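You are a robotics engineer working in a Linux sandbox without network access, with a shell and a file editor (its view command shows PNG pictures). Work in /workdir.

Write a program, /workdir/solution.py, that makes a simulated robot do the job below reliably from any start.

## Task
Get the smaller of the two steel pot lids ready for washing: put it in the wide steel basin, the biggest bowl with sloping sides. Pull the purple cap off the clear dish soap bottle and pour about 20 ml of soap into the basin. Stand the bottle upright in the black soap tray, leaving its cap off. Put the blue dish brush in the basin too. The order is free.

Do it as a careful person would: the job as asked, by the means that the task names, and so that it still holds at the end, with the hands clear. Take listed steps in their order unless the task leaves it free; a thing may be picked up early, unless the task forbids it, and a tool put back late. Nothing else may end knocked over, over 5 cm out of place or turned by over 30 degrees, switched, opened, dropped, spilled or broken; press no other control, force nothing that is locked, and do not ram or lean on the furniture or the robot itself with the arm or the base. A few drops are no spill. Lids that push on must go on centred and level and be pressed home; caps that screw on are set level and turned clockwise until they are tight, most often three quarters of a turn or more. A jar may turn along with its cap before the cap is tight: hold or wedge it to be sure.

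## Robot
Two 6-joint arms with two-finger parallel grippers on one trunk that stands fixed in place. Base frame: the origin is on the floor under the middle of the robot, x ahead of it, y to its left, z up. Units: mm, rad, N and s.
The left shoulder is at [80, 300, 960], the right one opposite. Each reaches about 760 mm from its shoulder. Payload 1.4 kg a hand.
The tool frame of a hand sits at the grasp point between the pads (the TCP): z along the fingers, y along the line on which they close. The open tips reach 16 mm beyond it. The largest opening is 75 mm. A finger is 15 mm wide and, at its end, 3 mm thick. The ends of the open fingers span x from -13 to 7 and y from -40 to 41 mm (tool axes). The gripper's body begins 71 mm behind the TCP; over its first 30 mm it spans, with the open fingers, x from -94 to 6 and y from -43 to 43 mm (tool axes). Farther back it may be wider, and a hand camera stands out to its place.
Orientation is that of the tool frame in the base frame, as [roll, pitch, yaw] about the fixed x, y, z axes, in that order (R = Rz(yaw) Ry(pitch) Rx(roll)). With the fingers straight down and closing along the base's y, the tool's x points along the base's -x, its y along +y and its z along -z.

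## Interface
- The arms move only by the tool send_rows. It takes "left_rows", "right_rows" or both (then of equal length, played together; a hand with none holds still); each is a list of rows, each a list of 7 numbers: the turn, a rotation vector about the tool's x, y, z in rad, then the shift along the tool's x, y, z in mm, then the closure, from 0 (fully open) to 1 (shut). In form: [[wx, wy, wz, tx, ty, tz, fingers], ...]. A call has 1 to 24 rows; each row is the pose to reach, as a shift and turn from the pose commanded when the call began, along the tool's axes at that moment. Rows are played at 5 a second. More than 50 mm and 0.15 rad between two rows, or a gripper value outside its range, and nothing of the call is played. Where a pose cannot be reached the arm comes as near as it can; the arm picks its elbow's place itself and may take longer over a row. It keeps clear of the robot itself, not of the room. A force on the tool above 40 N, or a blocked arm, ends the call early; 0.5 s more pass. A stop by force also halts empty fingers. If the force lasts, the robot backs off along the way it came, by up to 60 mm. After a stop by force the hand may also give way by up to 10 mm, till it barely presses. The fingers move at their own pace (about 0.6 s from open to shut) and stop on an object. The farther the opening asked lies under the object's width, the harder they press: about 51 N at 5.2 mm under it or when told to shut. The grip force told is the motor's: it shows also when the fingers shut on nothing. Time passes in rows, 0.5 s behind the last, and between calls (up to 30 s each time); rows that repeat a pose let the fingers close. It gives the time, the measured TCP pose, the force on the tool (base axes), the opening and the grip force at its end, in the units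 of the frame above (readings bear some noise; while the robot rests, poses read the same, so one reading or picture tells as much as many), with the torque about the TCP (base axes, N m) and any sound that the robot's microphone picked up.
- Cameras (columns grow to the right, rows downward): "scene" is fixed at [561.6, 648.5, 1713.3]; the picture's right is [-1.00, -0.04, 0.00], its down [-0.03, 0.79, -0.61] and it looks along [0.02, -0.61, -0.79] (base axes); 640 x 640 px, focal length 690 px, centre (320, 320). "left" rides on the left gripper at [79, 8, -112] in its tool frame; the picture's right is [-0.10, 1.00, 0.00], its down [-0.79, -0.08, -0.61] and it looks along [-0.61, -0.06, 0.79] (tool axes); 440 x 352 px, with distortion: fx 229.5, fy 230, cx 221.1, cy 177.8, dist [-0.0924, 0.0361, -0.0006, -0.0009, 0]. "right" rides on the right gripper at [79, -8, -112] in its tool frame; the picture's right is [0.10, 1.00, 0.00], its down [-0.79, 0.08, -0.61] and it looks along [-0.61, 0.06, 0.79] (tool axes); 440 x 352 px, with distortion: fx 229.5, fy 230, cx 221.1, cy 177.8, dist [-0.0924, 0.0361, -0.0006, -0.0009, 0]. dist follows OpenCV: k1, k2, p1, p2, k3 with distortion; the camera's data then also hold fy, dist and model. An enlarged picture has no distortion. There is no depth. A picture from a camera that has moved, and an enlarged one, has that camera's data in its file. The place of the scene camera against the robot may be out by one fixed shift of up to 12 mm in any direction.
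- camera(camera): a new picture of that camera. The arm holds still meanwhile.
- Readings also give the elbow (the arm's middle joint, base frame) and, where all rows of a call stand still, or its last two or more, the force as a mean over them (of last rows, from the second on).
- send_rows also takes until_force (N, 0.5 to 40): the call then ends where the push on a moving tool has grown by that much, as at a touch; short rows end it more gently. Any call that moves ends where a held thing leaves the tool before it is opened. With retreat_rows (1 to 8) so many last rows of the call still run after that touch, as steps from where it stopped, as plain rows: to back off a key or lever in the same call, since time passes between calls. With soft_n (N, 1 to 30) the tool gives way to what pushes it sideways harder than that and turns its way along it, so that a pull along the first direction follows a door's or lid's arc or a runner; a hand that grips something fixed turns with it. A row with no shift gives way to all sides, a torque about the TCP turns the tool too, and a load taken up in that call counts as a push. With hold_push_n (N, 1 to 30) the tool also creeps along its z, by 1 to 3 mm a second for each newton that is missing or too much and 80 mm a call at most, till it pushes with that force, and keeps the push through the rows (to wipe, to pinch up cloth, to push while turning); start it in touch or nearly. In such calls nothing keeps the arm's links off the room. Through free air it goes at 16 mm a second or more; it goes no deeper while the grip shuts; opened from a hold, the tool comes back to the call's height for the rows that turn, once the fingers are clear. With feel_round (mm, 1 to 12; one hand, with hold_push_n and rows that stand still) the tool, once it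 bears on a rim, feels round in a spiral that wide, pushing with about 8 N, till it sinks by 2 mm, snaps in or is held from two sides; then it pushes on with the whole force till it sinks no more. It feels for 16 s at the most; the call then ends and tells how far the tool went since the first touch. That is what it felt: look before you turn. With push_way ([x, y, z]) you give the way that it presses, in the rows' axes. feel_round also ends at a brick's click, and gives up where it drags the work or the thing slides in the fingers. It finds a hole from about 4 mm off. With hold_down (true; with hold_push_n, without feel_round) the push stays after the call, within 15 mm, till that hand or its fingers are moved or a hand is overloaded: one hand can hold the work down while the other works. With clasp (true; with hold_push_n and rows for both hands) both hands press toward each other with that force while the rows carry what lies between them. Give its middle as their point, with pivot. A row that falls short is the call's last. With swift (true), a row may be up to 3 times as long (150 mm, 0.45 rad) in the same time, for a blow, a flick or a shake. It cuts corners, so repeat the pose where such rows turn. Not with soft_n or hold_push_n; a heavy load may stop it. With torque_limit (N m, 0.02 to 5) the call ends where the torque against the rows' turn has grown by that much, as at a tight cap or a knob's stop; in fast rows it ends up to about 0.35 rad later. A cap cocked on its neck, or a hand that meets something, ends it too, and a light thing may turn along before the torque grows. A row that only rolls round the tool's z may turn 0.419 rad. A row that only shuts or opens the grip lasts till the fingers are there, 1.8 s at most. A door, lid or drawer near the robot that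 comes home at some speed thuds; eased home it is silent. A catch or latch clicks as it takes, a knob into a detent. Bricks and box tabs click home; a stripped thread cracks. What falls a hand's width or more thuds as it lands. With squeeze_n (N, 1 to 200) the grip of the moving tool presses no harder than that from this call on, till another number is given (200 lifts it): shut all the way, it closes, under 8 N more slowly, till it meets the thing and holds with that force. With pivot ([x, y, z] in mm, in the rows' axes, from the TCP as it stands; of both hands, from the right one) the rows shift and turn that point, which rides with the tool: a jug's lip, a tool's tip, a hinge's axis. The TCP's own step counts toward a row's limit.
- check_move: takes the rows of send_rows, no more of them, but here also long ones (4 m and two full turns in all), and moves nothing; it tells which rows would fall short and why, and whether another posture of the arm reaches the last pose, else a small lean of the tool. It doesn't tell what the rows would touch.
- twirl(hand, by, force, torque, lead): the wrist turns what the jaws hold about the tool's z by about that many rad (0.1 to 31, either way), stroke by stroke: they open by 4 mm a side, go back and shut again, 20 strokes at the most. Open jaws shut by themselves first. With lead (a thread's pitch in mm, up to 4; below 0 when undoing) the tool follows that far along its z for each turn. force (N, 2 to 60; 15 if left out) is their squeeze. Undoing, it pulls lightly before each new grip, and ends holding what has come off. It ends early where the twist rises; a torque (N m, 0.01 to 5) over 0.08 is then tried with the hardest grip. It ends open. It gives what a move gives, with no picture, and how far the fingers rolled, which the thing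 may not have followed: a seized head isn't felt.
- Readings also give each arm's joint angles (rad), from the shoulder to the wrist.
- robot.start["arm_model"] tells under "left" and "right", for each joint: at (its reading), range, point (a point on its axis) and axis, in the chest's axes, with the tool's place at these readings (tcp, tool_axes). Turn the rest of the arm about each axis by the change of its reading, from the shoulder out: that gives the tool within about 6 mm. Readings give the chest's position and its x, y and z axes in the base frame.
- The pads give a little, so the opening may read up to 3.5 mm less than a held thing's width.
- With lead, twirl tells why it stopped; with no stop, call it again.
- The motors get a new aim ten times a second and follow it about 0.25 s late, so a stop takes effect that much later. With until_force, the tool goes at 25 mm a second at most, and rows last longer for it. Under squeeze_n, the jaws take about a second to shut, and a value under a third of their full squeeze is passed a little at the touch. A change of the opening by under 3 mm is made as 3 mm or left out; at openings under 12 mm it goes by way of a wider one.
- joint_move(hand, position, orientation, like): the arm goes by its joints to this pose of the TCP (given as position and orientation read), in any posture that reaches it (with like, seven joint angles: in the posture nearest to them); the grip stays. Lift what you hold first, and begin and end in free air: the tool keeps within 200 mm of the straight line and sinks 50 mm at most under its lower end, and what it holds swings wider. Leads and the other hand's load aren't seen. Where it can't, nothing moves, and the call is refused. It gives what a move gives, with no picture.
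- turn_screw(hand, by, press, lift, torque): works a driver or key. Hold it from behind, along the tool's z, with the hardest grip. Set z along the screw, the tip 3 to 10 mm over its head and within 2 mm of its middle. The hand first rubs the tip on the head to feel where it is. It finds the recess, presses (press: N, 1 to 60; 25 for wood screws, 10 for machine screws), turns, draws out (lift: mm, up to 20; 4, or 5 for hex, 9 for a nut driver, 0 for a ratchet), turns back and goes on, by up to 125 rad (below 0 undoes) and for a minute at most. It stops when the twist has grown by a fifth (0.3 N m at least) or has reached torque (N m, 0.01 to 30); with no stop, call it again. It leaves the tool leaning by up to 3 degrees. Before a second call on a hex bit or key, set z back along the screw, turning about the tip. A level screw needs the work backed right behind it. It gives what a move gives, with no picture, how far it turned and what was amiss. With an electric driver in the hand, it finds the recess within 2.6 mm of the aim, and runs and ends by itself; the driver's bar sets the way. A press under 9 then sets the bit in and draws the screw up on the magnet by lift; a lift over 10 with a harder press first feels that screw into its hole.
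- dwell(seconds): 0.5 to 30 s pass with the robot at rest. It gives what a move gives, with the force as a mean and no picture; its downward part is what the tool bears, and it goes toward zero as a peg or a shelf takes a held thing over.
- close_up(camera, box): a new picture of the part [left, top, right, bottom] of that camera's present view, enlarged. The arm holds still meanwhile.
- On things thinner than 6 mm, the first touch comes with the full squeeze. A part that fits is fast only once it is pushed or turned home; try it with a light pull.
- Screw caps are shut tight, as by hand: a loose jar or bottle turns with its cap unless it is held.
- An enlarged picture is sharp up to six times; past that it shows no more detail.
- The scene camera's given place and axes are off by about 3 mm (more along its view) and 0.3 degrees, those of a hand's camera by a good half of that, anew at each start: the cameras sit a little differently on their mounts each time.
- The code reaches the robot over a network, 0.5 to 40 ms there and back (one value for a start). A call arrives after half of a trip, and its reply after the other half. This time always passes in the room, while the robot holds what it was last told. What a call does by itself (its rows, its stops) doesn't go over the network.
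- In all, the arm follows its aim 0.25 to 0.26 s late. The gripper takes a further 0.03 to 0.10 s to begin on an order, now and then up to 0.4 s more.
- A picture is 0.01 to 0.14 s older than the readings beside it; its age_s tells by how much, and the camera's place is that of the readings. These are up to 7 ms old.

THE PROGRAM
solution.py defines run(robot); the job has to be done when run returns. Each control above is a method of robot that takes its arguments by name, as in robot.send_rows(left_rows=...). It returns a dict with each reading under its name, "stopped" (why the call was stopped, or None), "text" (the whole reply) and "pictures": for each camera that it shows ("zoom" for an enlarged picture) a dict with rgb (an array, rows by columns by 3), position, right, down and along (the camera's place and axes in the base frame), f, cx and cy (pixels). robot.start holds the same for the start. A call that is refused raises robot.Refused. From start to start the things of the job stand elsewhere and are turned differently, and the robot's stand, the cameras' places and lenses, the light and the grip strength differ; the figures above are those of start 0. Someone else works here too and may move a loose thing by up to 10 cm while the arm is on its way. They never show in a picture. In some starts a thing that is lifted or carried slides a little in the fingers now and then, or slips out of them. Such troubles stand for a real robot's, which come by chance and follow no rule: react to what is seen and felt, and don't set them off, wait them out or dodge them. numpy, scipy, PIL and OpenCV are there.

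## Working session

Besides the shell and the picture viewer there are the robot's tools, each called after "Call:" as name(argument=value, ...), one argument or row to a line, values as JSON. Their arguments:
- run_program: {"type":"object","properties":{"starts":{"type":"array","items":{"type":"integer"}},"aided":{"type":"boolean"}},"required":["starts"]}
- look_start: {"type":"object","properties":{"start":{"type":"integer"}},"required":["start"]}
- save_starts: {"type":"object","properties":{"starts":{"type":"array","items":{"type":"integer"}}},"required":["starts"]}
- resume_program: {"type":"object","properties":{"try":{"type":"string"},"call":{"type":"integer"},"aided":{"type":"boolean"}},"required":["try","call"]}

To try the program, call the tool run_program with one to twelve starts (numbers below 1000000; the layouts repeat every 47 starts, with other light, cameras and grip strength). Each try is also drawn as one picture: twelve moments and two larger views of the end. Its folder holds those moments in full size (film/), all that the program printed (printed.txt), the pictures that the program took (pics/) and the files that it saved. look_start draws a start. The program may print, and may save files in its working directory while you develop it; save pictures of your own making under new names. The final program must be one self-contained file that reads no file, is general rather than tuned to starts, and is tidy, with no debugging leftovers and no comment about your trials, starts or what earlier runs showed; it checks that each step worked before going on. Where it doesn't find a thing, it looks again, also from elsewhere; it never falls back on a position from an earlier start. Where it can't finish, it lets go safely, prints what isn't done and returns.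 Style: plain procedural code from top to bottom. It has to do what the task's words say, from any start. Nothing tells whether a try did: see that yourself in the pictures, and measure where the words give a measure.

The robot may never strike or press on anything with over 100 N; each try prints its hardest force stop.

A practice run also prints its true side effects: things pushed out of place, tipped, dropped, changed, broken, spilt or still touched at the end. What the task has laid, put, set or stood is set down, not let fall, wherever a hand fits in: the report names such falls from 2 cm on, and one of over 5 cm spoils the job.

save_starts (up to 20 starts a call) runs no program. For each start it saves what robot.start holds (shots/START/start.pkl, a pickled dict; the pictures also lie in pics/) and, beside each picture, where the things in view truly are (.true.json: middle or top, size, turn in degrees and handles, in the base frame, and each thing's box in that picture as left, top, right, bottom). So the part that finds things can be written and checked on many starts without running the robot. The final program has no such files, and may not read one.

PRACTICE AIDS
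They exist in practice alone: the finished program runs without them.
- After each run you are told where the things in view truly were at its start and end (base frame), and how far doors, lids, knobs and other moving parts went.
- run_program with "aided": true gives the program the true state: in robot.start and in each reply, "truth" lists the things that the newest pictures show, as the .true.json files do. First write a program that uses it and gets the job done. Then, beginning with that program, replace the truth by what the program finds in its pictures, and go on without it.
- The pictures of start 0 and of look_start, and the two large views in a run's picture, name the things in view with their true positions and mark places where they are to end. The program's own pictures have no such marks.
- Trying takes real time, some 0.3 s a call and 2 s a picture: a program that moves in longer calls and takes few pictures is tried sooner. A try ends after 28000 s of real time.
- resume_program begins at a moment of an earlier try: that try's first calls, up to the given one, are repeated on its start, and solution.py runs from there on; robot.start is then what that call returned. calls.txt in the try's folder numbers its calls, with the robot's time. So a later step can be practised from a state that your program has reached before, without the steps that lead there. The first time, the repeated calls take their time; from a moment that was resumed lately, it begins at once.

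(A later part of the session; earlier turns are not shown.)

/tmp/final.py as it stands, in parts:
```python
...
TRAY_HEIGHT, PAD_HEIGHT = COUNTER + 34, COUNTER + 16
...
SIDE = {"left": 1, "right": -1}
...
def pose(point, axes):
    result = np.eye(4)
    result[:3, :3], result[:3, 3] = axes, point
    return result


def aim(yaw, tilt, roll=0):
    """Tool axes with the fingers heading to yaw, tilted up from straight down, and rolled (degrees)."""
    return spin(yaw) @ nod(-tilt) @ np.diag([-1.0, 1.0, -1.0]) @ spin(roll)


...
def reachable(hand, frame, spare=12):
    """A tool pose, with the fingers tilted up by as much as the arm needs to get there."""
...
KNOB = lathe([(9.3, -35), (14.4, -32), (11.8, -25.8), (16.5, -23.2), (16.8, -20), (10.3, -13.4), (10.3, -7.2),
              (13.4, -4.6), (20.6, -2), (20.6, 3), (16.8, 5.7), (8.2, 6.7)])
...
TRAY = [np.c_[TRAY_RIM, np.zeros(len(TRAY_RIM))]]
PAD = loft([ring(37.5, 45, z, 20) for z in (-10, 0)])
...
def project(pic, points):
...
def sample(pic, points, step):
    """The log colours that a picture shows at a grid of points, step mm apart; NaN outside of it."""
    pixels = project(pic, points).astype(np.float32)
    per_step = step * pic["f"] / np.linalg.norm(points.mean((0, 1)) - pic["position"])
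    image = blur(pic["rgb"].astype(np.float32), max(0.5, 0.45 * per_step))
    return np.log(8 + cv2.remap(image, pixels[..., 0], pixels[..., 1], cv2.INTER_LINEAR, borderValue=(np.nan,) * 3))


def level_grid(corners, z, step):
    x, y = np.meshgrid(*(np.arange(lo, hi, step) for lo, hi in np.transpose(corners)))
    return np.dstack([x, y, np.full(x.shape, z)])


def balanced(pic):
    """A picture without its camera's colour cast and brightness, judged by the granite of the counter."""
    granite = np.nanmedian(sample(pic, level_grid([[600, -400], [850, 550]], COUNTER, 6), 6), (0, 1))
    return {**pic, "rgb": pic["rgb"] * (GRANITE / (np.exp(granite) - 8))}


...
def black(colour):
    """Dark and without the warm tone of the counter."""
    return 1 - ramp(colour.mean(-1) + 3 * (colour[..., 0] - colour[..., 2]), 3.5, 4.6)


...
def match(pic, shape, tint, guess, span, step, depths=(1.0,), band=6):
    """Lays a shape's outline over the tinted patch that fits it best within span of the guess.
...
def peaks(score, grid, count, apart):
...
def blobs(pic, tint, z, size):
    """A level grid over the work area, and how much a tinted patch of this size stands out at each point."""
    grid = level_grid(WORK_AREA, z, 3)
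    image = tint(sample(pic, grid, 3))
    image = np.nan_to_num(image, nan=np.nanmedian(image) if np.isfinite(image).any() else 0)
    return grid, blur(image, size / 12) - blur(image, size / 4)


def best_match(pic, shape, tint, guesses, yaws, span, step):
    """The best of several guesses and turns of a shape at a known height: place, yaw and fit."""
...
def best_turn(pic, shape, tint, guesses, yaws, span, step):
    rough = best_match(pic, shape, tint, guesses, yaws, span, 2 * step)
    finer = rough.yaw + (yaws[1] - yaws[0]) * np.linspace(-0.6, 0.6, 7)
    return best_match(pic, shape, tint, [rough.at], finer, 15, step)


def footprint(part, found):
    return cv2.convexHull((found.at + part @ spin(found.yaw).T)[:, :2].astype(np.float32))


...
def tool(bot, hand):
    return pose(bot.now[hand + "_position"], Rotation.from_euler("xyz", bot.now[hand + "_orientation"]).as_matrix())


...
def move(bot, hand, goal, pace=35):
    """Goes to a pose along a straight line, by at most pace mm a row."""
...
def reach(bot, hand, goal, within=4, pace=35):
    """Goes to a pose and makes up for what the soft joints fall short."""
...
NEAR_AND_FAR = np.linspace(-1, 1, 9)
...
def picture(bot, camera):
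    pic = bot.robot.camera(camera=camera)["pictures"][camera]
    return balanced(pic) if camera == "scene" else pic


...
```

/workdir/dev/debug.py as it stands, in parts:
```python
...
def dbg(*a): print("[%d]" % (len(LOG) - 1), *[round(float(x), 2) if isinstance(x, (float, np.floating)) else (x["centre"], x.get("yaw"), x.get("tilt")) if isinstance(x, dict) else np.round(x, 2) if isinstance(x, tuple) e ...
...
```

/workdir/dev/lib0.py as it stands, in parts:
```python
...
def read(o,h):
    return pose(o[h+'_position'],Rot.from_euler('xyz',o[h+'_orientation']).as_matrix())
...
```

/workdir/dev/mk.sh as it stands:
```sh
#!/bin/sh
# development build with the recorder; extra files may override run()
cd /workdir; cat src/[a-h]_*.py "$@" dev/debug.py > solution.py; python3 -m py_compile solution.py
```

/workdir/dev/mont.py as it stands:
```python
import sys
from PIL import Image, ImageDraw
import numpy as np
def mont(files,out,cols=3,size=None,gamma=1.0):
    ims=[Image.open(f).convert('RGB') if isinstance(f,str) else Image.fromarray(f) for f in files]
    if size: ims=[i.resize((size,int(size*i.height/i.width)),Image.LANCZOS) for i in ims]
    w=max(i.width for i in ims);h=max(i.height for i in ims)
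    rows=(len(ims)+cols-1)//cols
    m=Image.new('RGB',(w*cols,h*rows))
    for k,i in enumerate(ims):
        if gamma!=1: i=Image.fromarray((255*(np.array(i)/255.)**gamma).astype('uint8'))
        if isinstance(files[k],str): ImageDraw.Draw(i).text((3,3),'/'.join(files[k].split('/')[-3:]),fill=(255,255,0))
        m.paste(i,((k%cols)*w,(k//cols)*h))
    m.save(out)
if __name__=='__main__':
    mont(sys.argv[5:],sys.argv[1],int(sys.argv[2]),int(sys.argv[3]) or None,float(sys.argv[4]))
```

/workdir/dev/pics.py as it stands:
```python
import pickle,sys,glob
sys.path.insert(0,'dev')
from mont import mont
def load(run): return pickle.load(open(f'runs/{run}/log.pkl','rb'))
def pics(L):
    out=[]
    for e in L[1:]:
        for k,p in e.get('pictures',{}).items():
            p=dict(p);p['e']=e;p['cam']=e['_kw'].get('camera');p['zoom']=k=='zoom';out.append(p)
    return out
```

```bash
cd /workdir && sed -n '/\[13[0-9]\]/,/\[18[0-5]\]/p' runs/061_start137/dbg.txt | cut -c1-200 | head -50; cat > /tmp/v.py <<'E'
import sys; sys.path.insert(0,'dev')
from pics import *
L=load('061_start137')
P=[p for p in pics(L) if 137<p['e']['_n']<166]
for p in P: print(p['e']['_n'],p['cam'],p['zoom'],p['e']['left_position'],p['e']['left_orientation'])
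mont([p['rgb'] for p in P if p['zoom']][:8],'view/a.png',4,320,0.8)
for e in L[146:167]:
    if e['_call']=='send_rows': print(e['_n'],e['_from'][-4:],e['left_position'],e['left_orientation'],e['left_joint angles'],e['left_wrist_force'])
E
python3 /tmp/v.py
```

```text
[131] sight neck [ 618.4 -274.7 1027.5] [ 6.8  2.8 -1.2] [0. 0. 0.] 0.86
[136] find basin [694. 116. 951.] 0 0.88
[138] find lid [783.  384.1 908. ] 0 0.81
[140] sight lid [766.6 373.5 834.2] [-16.4 -10.6 -73.8] [0. 0. 0.] 0.55
[142] sight lid [799.6 372.7 919.5] [33.  -0.8 85.3] [0. 0. 0.] 0.63
[144] sight lid [776.  371.3 838.6] [-23.6  -1.4 -80.9] [ 3.  0. -0.] 0.43
[145] sight lid [869.3 581.7 819.3] [  69.7  209.  -100.2] [-9. -0.  0.] 0.38
[145] TROUBLE lid_to_basin the lid is not where it was
[149] find basin [694. 116. 951.] 0 0.88
[151] find lid [783. 384. 908.] 0 0.81
[153] sight lid [932.4 534.9 896.2] [149.5 150.9 -11.8] [-9. -0.  0.] 0.36
[154] sight lid [854.4 497.1 942.1] [ 71.5 113.1  34.1] [9. 0. 0.] 0.18
[154] TROUBLE lid_to_basin the lid is not where it was
[158] find basin [694. 116. 951.] 0 0.88
[160] find lid [783. 384. 908.] 0 0.81
[162] sight lid [846.  488.1 990.9] [ 63.  104.1  82.9] [9. 0. 0.] 0.21
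[163] sight lid [849.5 492.  964.8] [ 66.5 108.   56.8] [ 6.  0. -0.] 0.19
[163] TROUBLE lid_to_basin the lid is not where it was
[165] TROUBLE lid_to_basin stopped in row 10 (left hand): the arm was blocked; the commanded pose is now the measured one
[166] find basin [694. 116. 951.] 0 0.87
[168] find lid [782.9 384.  908. ] 0 0.81
[170] sight lid [912.8 528.1 923.7] [129.8 144.   15.7] [-9.  0. -0.] 0.36
[171] sight lid [884.1 508.8 970.2] [101.1 124.7  62.2] [ 9. -0. -0.] 0.19
[171] TROUBLE lid_to_basin the lid is not where it was
[174] find basin [692. 116. 951.] 0 0.87
[176] find lid [783.  384.1 908. ] 0 0.81
[178] sight lid [921.  531.8 921.8] [138.  147.7  13.8] [-9.  0.  0.] 0.35
[179] sight lid [884.7 513.2 953.8] [101.7 129.1  45.8] [ 6.  0. -0.] 0.22
[179] TROUBLE lid_to_basin the lid is not where it was
[181] TROUBLE let_go stopped in row 10 (left hand): the arm was blocked; the commanded pose is now the measured one
138 scene False [343.7, 320.1, 1028.6] [3.14, 0.693, 3.139]
140 left True [670.3, 369.1, 1014.6] [-3.136, 0.838, -3.026]
142 left True [656.6, 364.9, 954.3] [-3.138, 0.817, -3.019]
144 left True [684.4, 358.8, 1033.6] [3.133, 0.908, -3.035]
145 left True [684.4, 358.8, 1033.6] [3.133, 0.908, -3.035]
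149 scene False [342.4, 318.9, 1032.6] [3.138, 0.689, -3.136]
151 scene False [340.0, 318.5, 1031.1] [-3.142, 0.679, -3.14]
153 left True [671.0, 367.3, 1042.6] [-3.14, 0.877, -3.037]
154 left True [671.0, 367.3, 1042.6] [-3.14, 0.877, -3.037]
158 scene False [342.6, 322.6, 1028.6] [3.14, 0.686, -3.126]
160 scene False [339.7, 322.4, 1024.8] [3.14, 0.672, -3.126]
162 left True [670.6, 364.5, 1055.2] [-3.14, 0.897, -3.045]
163 left True [670.6, 364.5, 1055.2] [-3.14, 0.897, -3.045]
146 ['attempt', 'recover', 'open_to', 'play'] [686.0, 358.7, 1022.0] [3.133, 0.887, -3.035] [-0.089, 0.976, 0.0, 0.429, 0.85, 1.592, 0.01] [9.4, 1.9, 2.6]
147 ['park', 'reach', 'move', 'play'] [669.2, 355.7, 1114.6] [-3.14, 1.093, -3.021] [-0.084, 0.684, 0.0, 0.719, 0.644, 1.602, 0.017] [-8.4, 0.0, -6.7]
148 ['recover', 'park', 'move', 'play'] [342.4, 318.9, 1032.6] [3.138, 0.689, -3.136] [-0.086, -0.405, 0.0, 2.042, 0.815, 1.522, -0.063] [1.8, -1.0, 1.5]
150 ['lid_to_basin', 'take_lid', 'open_to', 'play'] [340.0, 318.5, 1031.1] [-3.142, 0.679, -3.14] [-0.086, -0.407, 0.0, 2.044, 0.826, 1.518, -0.066] [0.0, -1.4, -1.9]
152 ['home_in', 'reach', 'move', 'play'] [671.0, 367.3, 1042.6] [-3.14, 0.877, -3.037] [-0.112, 0.939, 0.0, 0.401, 0.922, 1.564, -0.003] [-5.2, 0.5, -2.4]
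155 ['attempt', 'recover', 'open_to', 'play'] [672.1, 367.7, 1033.1] [-3.14, 0.86, -3.035] [-0.112, 0.962, 0.0, 0.387, 0.932, 1.564, -0.003] [8.3, 0.3, 2.0]
156 ['park', 'reach', 'move', 'play'] [653.0, 366.1, 1133.2] [-3.133, 1.089, -3.026] [-0.112, 0.642, 0.0, 0.707, 0.702, 1.564, 0.002] [0.7, 0.0, -1.4]
157 ['recover', 'park', 'move', 'play'] [342.6, 322.6, 1028.6] [3.14, 0.686, -3.126] [-0.099, -0.403, 0.0, 2.058, 0.803, 1.52, -0.063] [0.3, 1.5, -0.5]
159 ['lid_to_basin', 'take_lid', 'open_to', 'play'] [339.7, 322.4, 1024.8] [3.14, 0.672, -3.126] [-0.099, -0.403, 0.0, 2.065, 0.812, 1.52, -0.065] [-1.7, 0.2, -3.9]
161 ['home_in', 'reach', 'move', 'play'] [670.6, 364.5, 1055.2] [-3.14, 0.897, -3.045] [-0.108, 0.976, 0.0, 0.286, 0.983, 1.56, -0.007] [-0.9, 0.2, 0.2]
164 ['attempt', 'recover', 'open_to', 'play'] [671.9, 364.9, 1052.6] [-3.14, 0.896, -3.042] [-0.108, 0.988, 0.0, 0.274, 0.986, 1.564, -0.005] [3.3, 0.6, -0.7]
165 ['recover', 'park', 'move', 'play'] [348.8, 319.9, 1021.2] [3.14, 0.714, -3.13] [-0.087, -0.408, 0.0, 2.103, 0.735, 1.524, -0.058] [-1.9, 0.1, -4.4]
```

View /workdir/view/a.png

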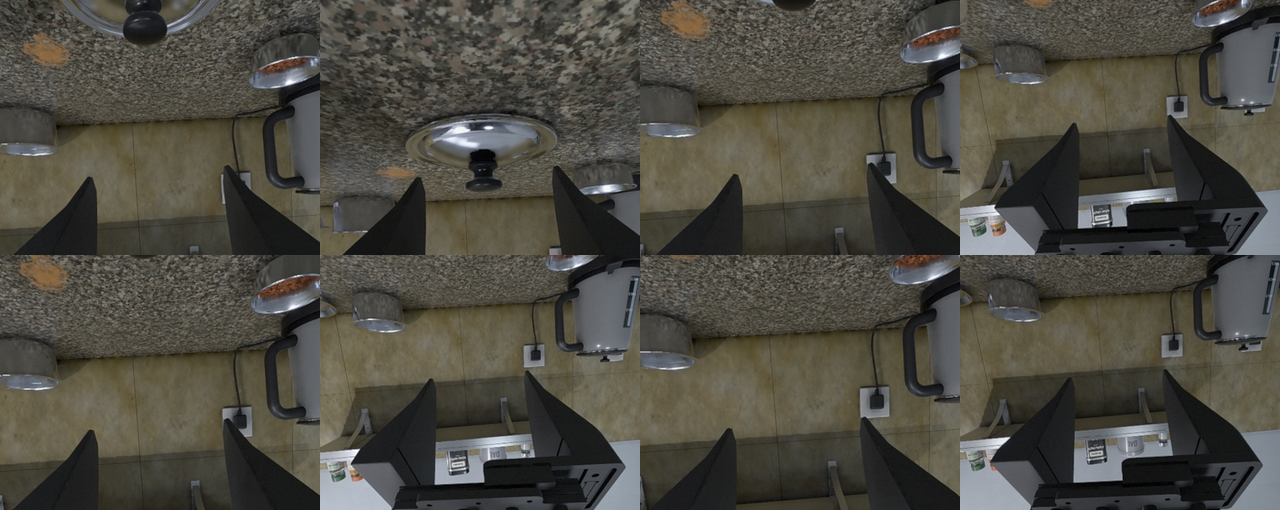

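```bash
cd /workdir && cat > /tmp/v.py <<'E'
import sys,re,glob; sys.path.insert(0,'dev')
from pics import *
import numpy as np
np.set_printoptions(precision=2,suppress=True,linewidth=200)
L=load('061_start137')
for e in L[138:146]:
    print(e['_n'],e['_call'],e['left_position'],e['left_orientation'],e['left_joint angles'],e['_kw'].get('box'))
    for k,p in e.get('pictures',{}).items():
        if e['_call']!='send_rows': print('    ',k,np.array(p['position']),np.array(p['along']),p['f'],p['cx'],p['cy'],p.get('age_s'))
rows=[]
for d in sorted(glob.glob('runs/060*')+glob.glob('runs/061*')+glob.glob('runs/049*')):
    run=d.split('/')[1]; L=load(run)
    t=[t for t in L[0]['truth'] if t['name']=='small steel lid'][0]
    knob=np.array([*t['middle'][:2],908.])
    for line in open(d+'/dbg.txt'):
        m=re.match(r'\[(\d+)\] sight lid \[(.*?)\].* ([-\d.]+)$',line.strip())
        if m:
            e=L[int(m[1])]; p=e['pictures']['zoom']; s=np.array(m[2].split(),float); eye=np.array(p['position'])
            el=lambda q: np.degrees(np.arctan2(q[2]-eye[2],np.hypot(*(q-eye)[:2])))
            print(run[-3:],knob[:2],'err %.1f'%(el(knob)-el(s)),'depth %.0f'%(np.linalg.norm(s-eye)-np.linalg.norm(knob-eye)),'elbow %.2f'%e['left_joint angles'][3],'wrist %.2f'%e['left_joint angles'][4],'sh %.2f'%e['left_joint angles'][1],m[3]); break
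E
python3 /tmp/v.py
```

```text
138 camera [343.7, 320.1, 1028.6] [3.14, 0.693, 3.139] [-0.094, -0.405, 0.0, 2.061, 0.794, 1.511, -0.075] None
     scene [ 659.2  838.1 1634.3] [ 0.01 -0.72 -0.69] 729.9 320.0 320.0 0.084
139 send_rows [670.3, 369.1, 1014.6] [-3.136, 0.838, -3.026] [-0.113, 0.906, 0.0, 0.562, 0.838, 1.566, 0.0] None
140 close_up [670.3, 369.1, 1014.6] [-3.136, 0.838, -3.026] [-0.113, 0.906, 0.0, 0.562, 0.838, 1.566, 0.0] [86, 0, 360, 219]
     zoom [ 533.9  362.  1030. ] [ 1.    0.05 -0.08] 347.6 216.2 285.2 0.039
141 send_rows [656.6, 364.9, 954.3] [-3.138, 0.817, -3.019] [-0.106, 0.766, 0.0, 1.04, 0.518, 1.578, 0.01] None
142 close_up [656.6, 364.9, 954.3] [-3.138, 0.817, -3.019] [-0.106, 0.766, 0.0, 1.04, 0.518, 1.578, 0.01] [79, 0, 352, 219]
     zoom [520.8 356.7 974. ] [ 0.99  0.06 -0.09] 349.1 228.4 285.9 0.055
143 send_rows [684.4, 358.8, 1033.6] [3.133, 0.908, -3.035] [-0.089, 0.946, 0.0, 0.45, 0.84, 1.593, 0.01] None
144 close_up [684.4, 358.8, 1033.6] [3.133, 0.908, -3.035] [-0.089, 0.946, 0.0, 0.45, 0.84, 1.593, 0.01] [80, 0, 358, 223]
     zoom [ 547.   351.2 1039.5] [ 1.    0.05 -0.01] 342.6 222.6 280.8 0.054
145 close_up [684.4, 358.8, 1033.6] [3.133, 0.908, -3.035] [-0.089, 0.946, 0.0, 0.45, 0.84, 1.593, 0.01] [23, 0, 415, 314]
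     zoom [ 548.3  351.3 1032. ] [ 1.    0.05 -0.03] 241.6 221.6 198.1 0.034Traceback (most recent call last):
  File "/tmp/v.py", line 14, in <module>
    knob=np.array([*t['middle'][:2],908.])
                    ~^^^^^^^^^^
KeyError: 'middle'
```

```bash
cd /workdir && cat > /tmp/v.py <<'E'
import sys,re,glob; sys.path.insert(0,'dev')
from pics import *
import numpy as np
np.set_printoptions(precision=0,suppress=True,linewidth=200)
for d in sorted(glob.glob('runs/060*')+glob.glob('runs/061*')+glob.glob('runs/049*')):
    run=d.split('/')[1]; L=load(run)
    t=[t for t in L[0]['truth'] if t['name']=='small steel lid'][0]
    knob=np.array([*t['centre'][:2],908.]); out=''; n=0
    for line in open(d+'/dbg.txt'):
        m=re.match(r'\[(\d+)\] sight lid \[(.*?)\].* ([-\d.]+)$',line.strip())
        if m:
            e=L[int(m[1])]; p=e['pictures']['zoom']; s=np.array(m[2].split(),float); eye=np.array(p['position'])
            el=lambda q: np.degrees(np.arctan2(q[2]-eye[2],np.hypot(*(q-eye)[:2])))
            out+=' | %5.1f d%3.0f e%.2f w%.2f %s'%(el(knob)-el(s),np.linalg.norm(s-eye)-np.linalg.norm(knob-eye),e['left_joint angles'][3],e['left_joint angles'][4],m[3]); n+=1
            if n==3: break
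    print(run[-3:],knob[:2],out)
E
python3 /tmp/v.py
```

```text
100 [628. 419.]  |   5.3 d 31 e1.57 w0.59 0.62 |   5.9 d 34 e1.65 w0.41 0.55 |   7.0 d  3 e1.72 w0.18 0.6
101 [723. 396.]  |  -0.9 d  9 e1.04 w0.71 0.71 |  -1.2 d -7 e1.46 w0.12 0.69 |  -1.0 d -5 e1.39 w0.10 0.65
102 [697. 457.]  |  -0.8 d 19 e1.15 w0.67 0.67 |  -0.7 d 10 e1.46 w0.14 0.61 |  -0.8 d -3 e1.35 w0.13 0.66
103 [660. 388.]  |   4.6 d 28 e1.47 w0.60 0.61 |   4.8 d 27 e1.48 w0.47 0.57 |   6.2 d  7 e1.78 w0.02 0.67
104 [645. 393.]  |  -2.0 d 13 e1.54 w0.58 0.73 |  -2.3 d -3 e1.87 w-0.04 0.68 |  -2.8 d -2 e1.82 w-0.07 0.65
105 [682. 379.]  |   3.0 d 23 e1.32 w0.63 0.67 |   4.2 d  3 e1.61 w0.12 0.64 |   4.4 d  5 e1.56 w0.08 0.62
106 [793. 391.]  |  -8.7 d  1 e0.62 w0.71 0.7 |  -8.1 d  7 e0.46 w0.73 0.69 |  -4.4 d  2 e0.54 w0.63 0.66
107 [810. 334.]  |   3.4 d 35 e0.58 w0.70 0.59 |   3.5 d 30 e0.50 w0.66 0.56 |   3.8 d  9 e0.47 w0.62 0.63
108 [682. 385.]  |   1.1 d 20 e1.34 w0.62 0.68 |   1.3 d 18 e1.37 w0.39 0.65 |   1.6 d 15 e1.23 w0.36 0.63
109 [760. 315.]  |   2.0 d 20 e0.83 w0.80 0.65 |   2.7 d  1 e0.93 w0.56 0.66 |   2.5 d  1 e1.09 w0.49 0.66
110 [741. 401.]  |  -0.8 d 20 e0.92 w0.76 0.72 |  -3.1 d 48 e0.96 w0.58 0.66 |  -6.5 d103 e0.53 w0.76 0.64
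111 [745. 323.]  |  -1.5 d 13 e0.91 w0.75 0.71 |  -1.1 d  1 e1.00 w0.57 0.66 |  -1.0 d -2 e0.96 w0.53 0.69
112 [661. 435.]  |   0.5 d 19 e1.40 w0.60 0.72 |   0.9 d 13 e1.69 w0.07 0.62 |   1.1 d  2 e1.57 w0.05 0.59
113 [611. 520.]  |   2.9 d 27 e1.54 w0.56 0.62 |   3.4 d 24 e1.62 w0.26 0.55 |   3.8 d  3 e1.48 w0.24 0.54
115 [659. 466.]  |   2.2 d 21 e1.42 w0.61 0.65 |   2.7 d 17 e1.56 w0.20 0.58 |   3.2 d  2 e1.44 w0.20 0.62
116 [618. 408.]  |  -3.3 d  7 e1.65 w0.56 0.72 |  -3.4 d  5 e1.63 w0.38 0.7 |  -3.6 d  5 e1.60 w0.28 0.71
118 [628. 422.]  |   1.4 d 16 e1.53 w0.59 0.69 |   2.5 d  3 e2.00 w-0.12 0.59 |   2.4 d 10 e1.93 w-0.14 0.62
120 [672. 404.]  |  -1.2 d 17 e1.40 w0.61 0.72 |  -1.2 d 13 e1.36 w0.43 0.69 |  -1.5 d 10 e1.29 w0.36 0.69
121 [712. 361.]  |  -2.3 d 12 e1.15 w0.66 0.74 |  -2.6 d -4 e1.52 w0.09 0.76 |  -2.7 d -4 e1.50 w0.06 0.72
122 [699. 423.]  |   0.1 d 20 e1.14 w0.69 0.69 |  -1.5 d 54 e1.55 w0.06 0.65 |  -3.2 d 87 e1.34 w0.14 0.64
123 [679. 367.]  |  -1.4 d 14 e1.38 w0.61 0.71 |  -1.2 d 11 e1.40 w0.38 0.7 |  -1.1 d  9 e1.33 w0.34 0.69
124 [727. 367.]  |  -2.6 d 10 e0.79 w0.81 0.72 |  -6.4 d 59 e1.32 w0.42 0.62 |  -5.2 d 32 e0.77 w0.67 0.66
125 [631. 392.]  |  -0.6 d 13 e1.62 w0.55 0.73 |  -0.5 d  5 e1.90 w0.01 0.64 |  -0.7 d -4 e1.83 w-0.04 0.67
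126 [673. 438.]  |  -5.9 d  5 e1.34 w0.62 0.7 |  -5.9 d  7 e1.08 w0.77 0.72 |  -6.8 d  1 e1.35 w0.40 0.7
127 [657. 422.]  |   0.5 d 27 e1.47 w0.58 0.66 |   1.6 d  6 e1.81 w-0.07 0.62 |   1.5 d  8 e1.74 w-0.10 0.65
128 [621. 442.]  |   2.2 d 21 e1.58 w0.57 0.65 |   3.3 d -1 e1.90 w0.01 0.63 |   3.4 d  3 e1.86 w-0.01 0.59
129 [680. 432.]  |  -2.6 d  8 e1.36 w0.60 0.72 |  -2.7 d -0 e1.62 w0.08 0.68 |  -2.9 d -6 e1.58 w0.01 0.69
130 [699. 364.]  |   4.2 d 23 e1.26 w0.65 0.65 |   4.3 d 23 e1.28 w0.57 0.6 |   5.5 d  2 e1.56 w0.12 0.65
132 [691. 456.]  |   1.6 d 20 e1.19 w0.67 0.66 |   2.5 d -1 e1.63 w-0.02 0.6 |   2.5 d  5 e1.57 w-0.03 0.58
133 [603. 368.]  |   5.5 d 30 e1.79 w0.55 0.57 |   5.9 d 23 e1.80 w0.39 0.54 |   6.8 d  6 e1.90 w0.16 0.61
134 [657. 339.]  |   4.3 d 22 e1.52 w0.59 0.63 |   5.8 d  5 e1.98 w-0.18 0.57 |   6.2 d  7 e1.85 w-0.17 0.56
135 [646. 441.]  |  -0.9 d 21 e1.50 w0.57 0.71 |  -0.8 d 15 e1.46 w0.38 0.7 |  -0.7 d 12 e1.41 w0.33 0.68
136 [667. 343.]  |  -1.2 d 11 e1.45 w0.59 0.72 |  -0.8 d -3 e1.78 w0.02 0.7 |  -1.1 d -4 e1.74 w-0.03 0.7
137 [780. 374.]  |  13.7 d 29 e0.56 w0.84 0.55 |  -3.2 d 16 e1.04 w0.52 0.63 |  11.8 d 37 e0.45 w0.84 0.43
138 [650. 430.]  |  -0.5 d 21 e1.47 w0.58 0.73 |  -0.2 d 14 e1.65 w0.16 0.67 |   0.1 d -0 e1.58 w0.12 0.66
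139 [693. 367.]  |   2.1 d 24 e1.25 w0.65 0.68 |   3.2 d  5 e1.64 w0.03 0.66 |   3.2 d  7 e1.55 w0.01 0.66
```

```bash
cd /workdir && cat > dev/x2.py <<'E'


def run(robot):
    bot = SimpleNamespace(robot=robot, now=robot.start, closure={hand: 0.0 for hand in SIDE}, loads={}, taken={}, mishaps=0,
                          offset={hand: np.zeros(3) for hand in SIDE})
    bot.first = {hand: tool(bot, hand) for hand in SIDE}
    knob = np.array([780, 374, 908.])
    way = [(600, 980, 45), (630, 990, 45), (650, 990, 45), (665, 990, 45), (680, 990, 47), (690, 970, 47), (720, 950, 50), (745, 935, 53)]
    for x, z, tilt in way + way[::-1] + [(670, 1014, 48), (656, 954, 47), (670, 1014, 48)]:
        reach(bot, "left", pose([x, 367, z], aim(6, tilt)), 6, 25)
        for k in range(2):
            pic = picture(bot, "left")
            at, fit = match(pic, KNOB, dark, knob, 90, 1.2, 1 + 0.2 * NEAR_AND_FAR, 4)
            eye = pic["position"]
            el = lambda q: np.degrees(np.arctan2(q[2] - eye[2], np.hypot(*(q - eye)[:2])))
            print(x, z, tilt, "err %.1f fit %.2f" % (el(knob) - el(at), fit), at, [round(a, 2) for a in bot.now["left_joint angles"][1:5]]) if k == 0 else print("      err %.1f" % (el(knob) - el(at)))
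            if x != 670: break
            bot.now = robot.dwell(seconds=2)
E
dev/mk.sh dev/x2.py
```

```text
(no output)
```

Call:
resume_program(
  try="061_start137",
  call=138,
  aided=true,
)

```text
start 137: the program ran to its end; ended at 257 s after 21 calls; force stops 0; side effects: none; picture: runs/062_start137/film.png
truly, at the start (base frame, mm): small steel lid middle [780.0, 374.0, 887.0], turned 159.0 degrees; steel basin middle [690.0, 110.0, 905.0], turned -180.0 degrees; dish soap bottle middle [720.0, -70.0, 942.0], turned -178.0 degrees; black soap tray top [670.0, -270.0, 863.0], turned 180.0 degrees; dish brush middle [670.0, -130.0, 880.0], turned -180.0 degrees; soap tray middle [675.0, -269.0, 877.0], turned 180.0 degrees; scouring pad middle [696.0, -279.0, 870.0]; bottle cap middle [720.0, -70.0, 1015.0], turned -178.0 degrees
truly, at the end (base frame, mm): small steel lid middle [780.0, 374.0, 887.0], turned 159.0 degrees; steel basin middle [690.0, 110.0, 905.0], turned 180.0 degrees; dish soap bottle middle [617.0, -276.0, 945.0], turned -150.0 degrees; black soap tray top [670.0, -270.0, 863.0], turned -180.0 degrees; dish brush middle [670.0, -130.0, 880.0], turned -180.0 degrees; bottle cap middle [633.0, 481.0, 872.0], turned -6.0 degrees; lentil bowl middle [900.0, 575.0, 880.0], turned 180.0 degrees; kitchen scale middle [700.0, 730.0, 869.0], turned -90.0 degrees; soap tray middle [675.0, -269.0, 877.0], turned -180.0 degrees; scouring pad middle [696.0, -279.0, 870.0]; kettle switch middle [943.0, 693.0, 898.0], turned to 0.0 degrees (shut 0.0, open 14.0); teaspoon middle [895.0, -25.0, 867.0], turned 174.0 degrees
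truly, parts that move: top drawer slides from 0 (shut) to 515 (open) mm: -0 at the start, -0 to -0 on the way, -0 at the end; second drawer slides from 0 (shut) to 515 (open) mm: 0 at the start, 0 to 0 on the way, 0 at the end; kettle switch turns from 0 (shut) to 14 (open) degrees: 0 at the start, 0 to 0 on the way, 0 at the end; right low cupboard door turns from 0 (shut) to 108 (open) degrees: 0 at the start, 0 to 0 on the way, 0 at the end; kitchen scale tare button slides from 0 (shut) to 2 (open) mm: -0 at the start, -0 to -0 on the way, -0 at the end
600 980 45 err 5.2 fit 0.80 [784.2 373.8 873.9] [0.52, 0.0, 1.32, 0.52]
630 990 45 err 5.1 fit 0.78 [785.2 372.3 875.5] [0.67, 0.0, 1.04, 0.64]
650 990 45 err 5.0 fit 0.80 [784.6 370.7 877.7] [0.79, 0.0, 0.82, 0.73]
665 990 45 err 8.7 fit 0.78 [773.1 369.7 864.5] [0.92, 0.0, 0.62, 0.84]
680 990 47 err 6.1 fit 0.79 [783.7 370.9 875.2] [0.96, 0.0, 0.56, 0.81]
690 970 47 err 4.7 fit 0.78 [786.8 371.5 883.8] [1.02, 0.0, 0.53, 0.77]
FAILED ['reach'] Trouble('the left hand does not get to its place') raise Trouble(f"the {hand} hand does not get to its place")
```

```bash
cd /workdir && cat > dev/x2.py <<'E'


def run(robot):
    bot = SimpleNamespace(robot=robot, now=robot.start, closure={hand: 0.0 for hand in SIDE}, loads={}, taken={}, mishaps=0,
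                          offset={hand: np.zeros(3) for hand in SIDE})
    bot.first = {hand: tool(bot, hand) for hand in SIDE}
    knob = np.array([780, 374, 908.])
    def look(tag):
        pic = picture(bot, "left")
        at, fit = match(pic, KNOB, dark, knob, 100, 1.2, 1 + 0.2 * NEAR_AND_FAR, 4)
        eye = pic["position"]
        el = lambda q: np.degrees(np.arctan2(q[2] - eye[2], np.hypot(*(q - eye)[:2])))
        print(tag, "err %.1f fit %.2f" % (el(knob) - el(at), fit), np.array(eye), [round(a, 2) for a in bot.now["left_joint angles"][1:5]], bot.now["left_wrist_force"], bot.now["left_torque"])
    for x, z, tilt, pace in [(670, 1019, 48, 44), (656, 954, 47, 44), (684, 1030, 52, 44), (630, 990, 45, 44), (684, 1030, 52, 12), (700, 960, 50, 20), (740, 935, 56, 12), (700, 960, 50, 20), (740, 935, 56, 12)]:
        move(bot, "left", reachable("left", pose([x, 367, z], aim(6, tilt)), 3), pace)
        look((x, z, tilt))
        bot.now = robot.dwell(seconds=2)
        look("         later")
E
dev/mk.sh dev/x2.py
```

```text
(no output)
```

Call:
resume_program(
  try="061_start137",
  call=138,
)

```text
start 137: the program ran to its end; ended at 283 s after 40 calls; force stops 0; side effects: none; picture: runs/063_start137/film.png
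truly, at the start (base frame, mm): small steel lid middle [780.0, 374.0, 887.0], turned 159.0 degrees; steel basin middle [690.0, 110.0, 905.0], turned -180.0 degrees; dish soap bottle middle [720.0, -70.0, 942.0], turned -178.0 degrees; black soap tray top [670.0, -270.0, 863.0], turned 180.0 degrees; dish brush middle [670.0, -130.0, 880.0], turned -180.0 degrees; soap tray middle [675.0, -269.0, 877.0], turned 180.0 degrees; scouring pad middle [696.0, -279.0, 870.0]; bottle cap middle [720.0, -70.0, 1015.0], turned -178.0 degrees
truly, at the end (base frame, mm): small steel lid middle [780.0, 374.0, 887.0], turned 159.0 degrees; steel basin middle [690.0, 110.0, 905.0], turned 180.0 degrees; dish soap bottle middle [617.0, -276.0, 945.0], turned -150.0 degrees; black soap tray top [670.0, -270.0, 863.0], turned -180.0 degrees; dish brush middle [670.0, -130.0, 880.0], turned -180.0 degrees; bottle cap middle [633.0, 481.0, 872.0], turned -6.0 degrees; lentil bowl middle [900.0, 575.0, 880.0], turned 180.0 degrees; soap tray middle [675.0, -269.0, 877.0], turned -180.0 degrees; scouring pad middle [696.0, -279.0, 870.0]; kettle switch middle [943.0, 693.0, 898.0], turned to 0.0 degrees (shut 0.0, open 14.0); teaspoon middle [895.0, -25.0, 867.0], turned 174.0 degrees
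truly, parts that move: kitchen scale tare button slides from 0 (shut) to 2 (open) mm: -0 at the start, -0 to -0 on the way, -0 at the end; kettle switch turns from 0 (shut) to 14 (open) degrees: 0 at the start, 0 to 0 on the way, 0 at the end
(670, 1019, 48) err 12.6 fit 0.72 [ 531.8  359.9 1036.5] [0.92, 0.0, 0.51, 0.88] [-8.9, -1.6, -2.9] [0.0, -0.08, -0.08]
         later err 3.8 fit 0.77 [ 533.7  359.5 1033.8] [0.93, 0.0, 0.5, 0.88] [6.8, 0.8, 3.2] [0.02, 0.09, -0.07]
(656, 954, 47) err -4.9 fit 0.72 [520.4 359.8 973.2] [0.74, 0.0, 1.08, 0.48] [0.4, -0.5, -0.9] [-0.02, -0.01, -0.05]
         later err 5.4 fit 0.73 [519.4 359.7 978.5] [0.73, 0.0, 1.08, 0.48] [-10.5, -1.3, -3.0] [-0.02, -0.09, -0.04]
(684, 1030, 52) err 12.0 fit 0.60 [ 547.5  360.8 1030.7] [0.97, 0.0, 0.44, 0.85] [-3.9, -1.2, -0.9] [0.0, -0.13, -0.1]
         later err 4.3 fit 0.78 [ 548.3  361.9 1029.8] [0.99, 0.0, 0.41, 0.86] [7.5, 0.4, 1.8] [0.01, 0.08, -0.03]
(630, 990, 45) err -6.8 fit 0.72 [ 497.5  358.1 1013.1] [0.67, 0.0, 1.05, 0.62] [0.3, 0.6, 0.6] [-0.04, 0.0, -0.04]
         later err 3.9 fit 0.78 [ 493.7  358.  1015.1] [0.65, 0.0, 1.07, 0.62] [-11.3, -1.3, -4.9] [-0.03, -0.11, 0.01]
(684, 1030, 52) err 15.2 fit 0.42 [ 545.7  362.7 1030.7] [1.02, 0.0, 0.34, 0.91] [-3.8, -0.3, -1.4] [0.0, 0.04, -0.05]
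         later err 3.2 fit 0.78 [ 548.7  361.7 1024. ] [0.99, 0.0, 0.42, 0.86] [10.2, 0.9, 1.8] [-0.03, 0.13, -0.04]
(700, 960, 50) err -7.4 fit 0.73 [566.3 362.8 997.4] [0.93, 0.0, 0.66, 0.6] [-7.4, 0.1, -0.8] [0.03, -0.03, -0.02]
         later err 4.9 fit 0.80 [564.3 362.6 987.1] [0.95, 0.0, 0.67, 0.61] [-12.9, -0.9, -3.8] [0.02, -0.08, -0.05]
(740, 935, 56) err 6.4 fit 0.77 [603.2 362.1 930.2] [1.15, 0.0, 0.51, 0.51] [8.2, 2.1, 1.9] [0.0, 0.15, -0.04]
         later err 5.7 fit 0.79 [602.1 361.8 928.5] [1.15, 0.0, 0.52, 0.51] [6.5, 0.9, 1.9] [0.0, 0.08, -0.04]
(700, 960, 50) err 0.8 fit 0.73 [564.7 357.9 958.4] [0.99, 0.0, 0.69, 0.59] [-5.6, -0.3, -3.7] [-0.04, -0.09, 0.03]
         later err 4.9 fit 0.76 [564.2 358.5 965.7] [1.0, 0.0, 0.66, 0.63] [4.1, 0.8, 0.3] [-0.01, 0.04, 0.03]
(740, 935, 56) err 5.6 fit 0.77 [601.3 362.2 945.1] [1.1, 0.0, 0.56, 0.49] [-5.1, -0.1, 0.3] [0.03, 0.0, -0.02]
         later err 5.5 fit 0.78 [601.3 362.  945. ] [1.1, 0.0, 0.56, 0.49] [3.0, 0.9, 1.8] [0.06, 0.11, -0.01]
```

```bash
cd /workdir && cat > dev/x2.py <<'E'


def run(robot):
    import time
    bot = SimpleNamespace(robot=robot, now=robot.start, closure={hand: 0.0 for hand in SIDE}, loads={}, taken={}, mishaps=0,
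                          offset={hand: np.zeros(3) for hand in SIDE})
    bot.first = {hand: tool(bot, hand) for hand in SIDE}
    knob = np.array([780, 374, 908.])
    def err(pic):
        at, fit = match(pic, KNOB, dark, knob, 100, 1.2, 1 + 0.2 * NEAR_AND_FAR, 4)
        eye = pic["position"]
        el = lambda q: np.degrees(np.arctan2(q[2] - eye[2], np.hypot(*(q - eye)[:2])))
        return el(knob) - el(at)
    for x, z, tilt, pace in [(670, 1019, 48, 44), (656, 954, 47, 44), (684, 1030, 52, 12)]:
        move(bot, "left", reachable("left", pose([x, 367, z], aim(6, tilt)), 3), pace)
        t0 = bot.now["time_s"]; got = []
        for k in range(12):
            r = robot.camera(camera="left"); got.append((r.get("time_s", 0), r["pictures"]["left"])); time.sleep(0.15)
        print((x, z), " ".join("%.1f:%.0f(%.0f)" % (t - t0, err(p), p["position"][2]) for t, p in got))
E
dev/mk.sh dev/x2.py
```

```text
(no output)
```

Call:
resume_program(
  try="061_start137",
  call=138,
)

```text
start 137: the program ran to its end; ended at 259 s after 43 calls; force stops 0; side effects: none; picture: runs/064_start137/film.png
truly, at the start (base frame, mm): small steel lid middle [780.0, 374.0, 887.0], turned 159.0 degrees; steel basin middle [690.0, 110.0, 905.0], turned -180.0 degrees; dish soap bottle middle [720.0, -70.0, 942.0], turned -178.0 degrees; black soap tray top [670.0, -270.0, 863.0], turned 180.0 degrees; dish brush middle [670.0, -130.0, 880.0], turned -180.0 degrees; soap tray middle [675.0, -269.0, 877.0], turned 180.0 degrees; scouring pad middle [696.0, -279.0, 870.0]; bottle cap middle [720.0, -70.0, 1015.0], turned -178.0 degrees
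truly, at the end (base frame, mm): small steel lid middle [780.0, 374.0, 887.0], turned 159.0 degrees; steel basin middle [690.0, 110.0, 905.0], turned 180.0 degrees; dish soap bottle middle [617.0, -276.0, 945.0], turned -150.0 degrees; black soap tray top [670.0, -270.0, 863.0], turned -180.0 degrees; dish brush middle [670.0, -130.0, 880.0], turned -180.0 degrees; bottle cap middle [633.0, 481.0, 872.0], turned -6.0 degrees; lentil bowl middle [900.0, 575.0, 880.0], turned 180.0 degrees; soap tray middle [675.0, -269.0, 877.0], turned -180.0 degrees; scouring pad middle [696.0, -279.0, 870.0]; kitchen scale middle [700.0, 730.0, 869.0], turned -90.0 degrees; kettle switch middle [943.0, 693.0, 898.0], turned to 0.0 degrees (shut 0.0, open 14.0)
truly, parts that move: kitchen scale tare button slides from 0 (shut) to 2 (open) mm: -0 at the start, -0 to -0 on the way, -0 at the end; kettle switch turns from 0 (shut) to 14 (open) degrees: 0 at the start, 0 to 0 on the way, 0 at the end
(670, 1019) -248.1:13(1034) -248.1:15(1028) -248.1:17(1020) -248.1:18(1019) -248.1:17(1028) -248.1:16(1029) -248.1:14(1029) -248.1:12(1029) -248.1:10(1029) -248.1:8(1029) -248.1:6(1029) -248.1:4(1028)
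(656, 954) -251.9:-5(976) -251.9:-6(979) -251.9:-7(980) -251.9:-6(976) -251.9:-4(976) -251.9:-2(976) -251.9:1(976) -251.9:3(976) -251.9:5(976) -251.9:5(978) -251.9:5(978) -251.9:5(978)
(684, 1030) -256.7:14(1031) -256.7:16(1024) -256.7:17(1019) -256.7:17(1023) -256.7:16(1024) -256.7:14(1026) -256.7:13(1026) -256.7:11(1026) -256.7:8(1026) -256.7:6(1026) -256.7:4(1026) -256.7:3(1024)
```

```bash
cd /workdir; grep -n "tray\|OUT\|short" runs/061_start139/dbg.txt | cut -c1-200; cat > /tmp/v.py <<'E'
import sys; sys.path.insert(0,'dev')
from pics import *
import numpy as np, cv2
L=load('061_start139')
P=[p for p in pics(L) if p['cam']=='scene' and 'stand_bottle' in p['e']['_from']]
print([p['e']['_n'] for p in P], P[0]['position'])
exec(open('/tmp/final.py').read().split('# ---------------------------------------------------------------- the arms')[0])
ims=[]
for p in P:
    u,v=project(p,[670,-270,880]).astype(int)
    ims.append(p['rgb'][max(v-80,0):v+80,max(u-110,0):u+110])
mont(ims,'view/a.png',2,600,0.6)
E
python3 /tmp/v.py
```

```text
19:[66] short right 4.92
33:[94] find tray [ 772.6 -288.4  863. ] 4.0 0.49
34:[95] OUT OF REACH right [ 764.5 -294.8 1060.4] -10.02 11.32
35:[96] OUT OF REACH right [ 764.5 -294.8 1060.4] -10.02 10.35
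36:[97] OUT OF REACH right [ 764.5 -294.8 1060.4] -10.02 10.77
37:[98] OUT OF REACH right [ 764.5 -294.8 1060.4] -10.02 10.65
38:[98] short right 10.65
39:[99] tray again [1.6 5.1 0. ] 2.0 0.49
[94, 99, 111] [1148.7  334.5 1781.7]
```

View /workdir/view/a.png

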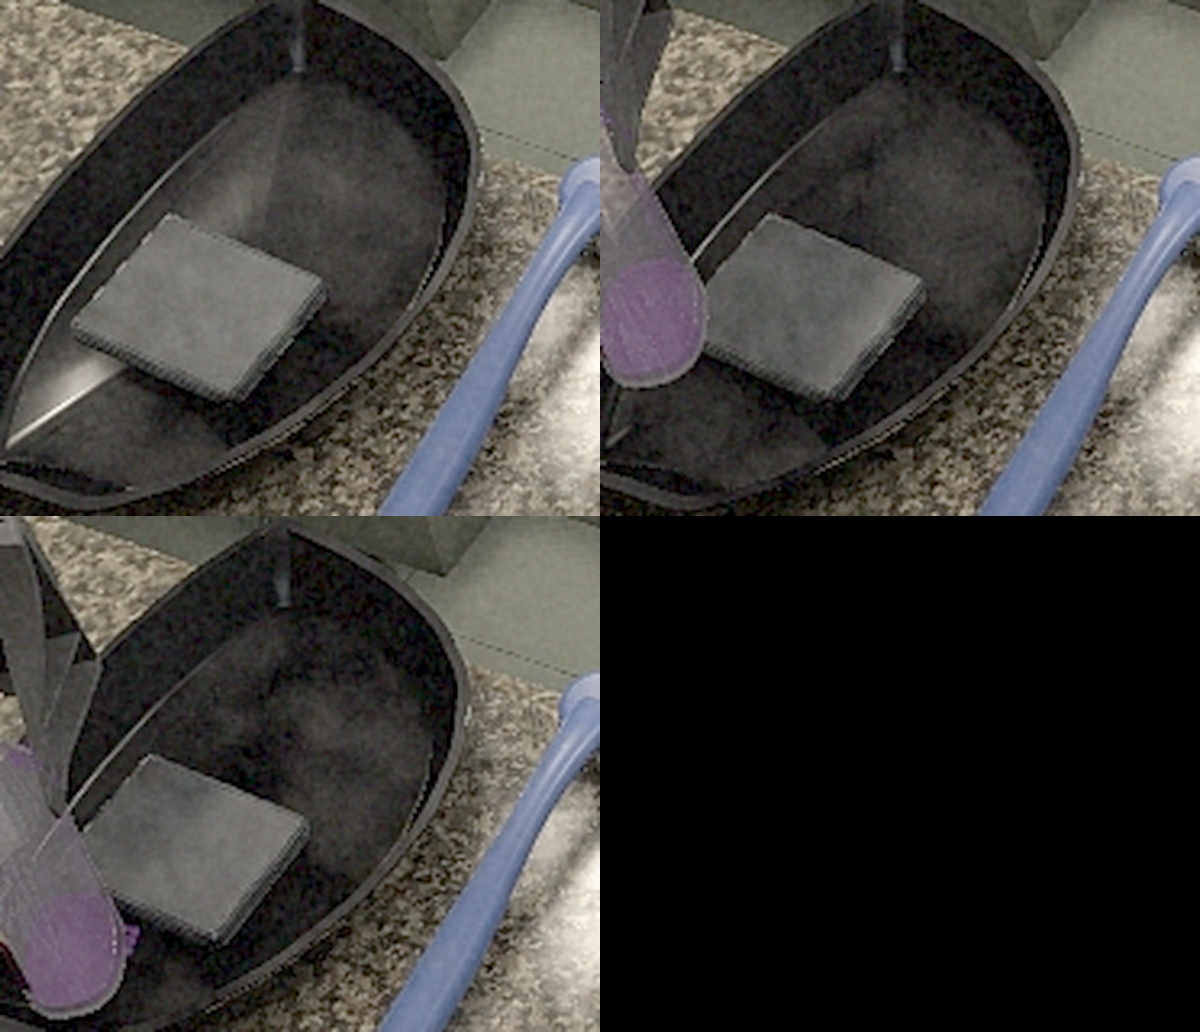

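```bash
cd /workdir && cat dev/ev3.py; cat > /tmp/v.py <<'E'
import sys; sys.path.insert(0,'dev')
from pics import *
import numpy as np, cv2
L=load('061_start139')
P=[p for p in pics(L) if p['cam']=='scene' and 'stand_bottle' in p['e']['_from']]
exec(open('/tmp/final.py').read().split('# ---------------------------------------------------------------- the arms')[0])
pic=balanced({k:(np.array(v) if isinstance(v,list) else v) for k,v in P[0].items()})
grid, score = blobs(pic, black, PAD_HEIGHT, 200)
pad = best_turn(pic, PAD, light, [at for at, _ in peaks(score, grid, 4, 120)], np.arange(-90, 90, 15), 120, 1.5)
tray = best_turn(pic, TRAY, black, [np.r_[pad.at[:2], TRAY_HEIGHT]], np.arange(-180, 180, 10), 80, 1.1)
print(pad,tray)
print(best_match(pic,TRAY,black,[np.array([675,-269,TRAY_HEIGHT])],[-5,0,5],15,1.1))
g=level_grid([[450,-480],[900,-60]],TRAY_HEIGHT,1)
c=sample(pic,g,1); t=np.nan_to_num(black(c))
a=np.clip(np.nan_to_num(np.exp(c)-8),0,255).astype(np.uint8); b=np.dstack([t*255]*3).astype(np.uint8)
for im in (a,b):
    cv2.polylines(im,[(footprint(TRAY[0],tray)-[450,-480]).astype(np.int32)],True,(255,0,0),1)
mont([a,b],'view/a.png',2,600,0.6)
E
python3 /tmp/v.py
```

```text
import sys,glob,pickle,json;sys.path.insert(0,'dev')
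import numpy as np
from multiprocessing import Pool
for f in ('a_head','b_vision'): exec(open(f'src/{f}.py').read())
cv2.setNumThreads(1)
S={'basin':(spot_basin,'steel basin',[0,0]),'cap':(spot_cap,'bottle cap',[0,0]),'lid':(spot_lid,'small steel lid',[0,0]),'brush':(spot_brush,'dish brush',[-100,0]),'tray':(spot_tray,'soap tray',[-60,-15])}
def one(s):
    p=pickle.load(open(f'shots/{s}/start.pkl','rb'))['pictures']['scene']
    t=json.load(open(f'shots/{s}/pics/000_scene.true.json'));t=t if isinstance(t,list) else t['things']
    t={x['name']:x.get('centre') for x in t};out={}
    for k in sys.argv[1:]:
        f,n,o=S[k]
        if n not in t: continue
        out[k]=[(lambda r:(gap(r.at[:2]-o,t[n][:2]),r.fit))(f(q)) for q in (p,balanced(p))]
    return s,out
with Pool(2) as P: R=P.map(one,sorted(int(d[6:]) for d in glob.glob('shots/*')))
for k in sys.argv[1:]:
    A=np.array([o[k] for s,o in R if k in o]);ss=[s for s,o in R if k in o]
    print(k,len(A),'fit p5/p50 raw',np.percentile(A[:,0,1],[5,50]).round(2),'bal',np.percentile(A[:,1,1],[5,50]).round(2))
    for s,a in zip(ss,A):
        if a[:,0].max()>30 or a[:,1].min()<{'basin':.47,'cap':.6,'lid':.45,'brush':.65,'tray':.45}[k]: print('  ',s,a.round(2).tolist())
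namespace(at=array([ 695.63812252, -281.70815064,  876.        ]), yaw=np.float64(-6.0), fit=0.6990814805030823) namespace(at=array([ 692.62690579, -268.43710002,  894.        ]), yaw=np.float64(4.0), fit=0.33858171105384827)
namespace(at=array([ 677.3895668 , -270.71087619,  894.        ]), yaw=0, fit=0.40950503945350647)
```

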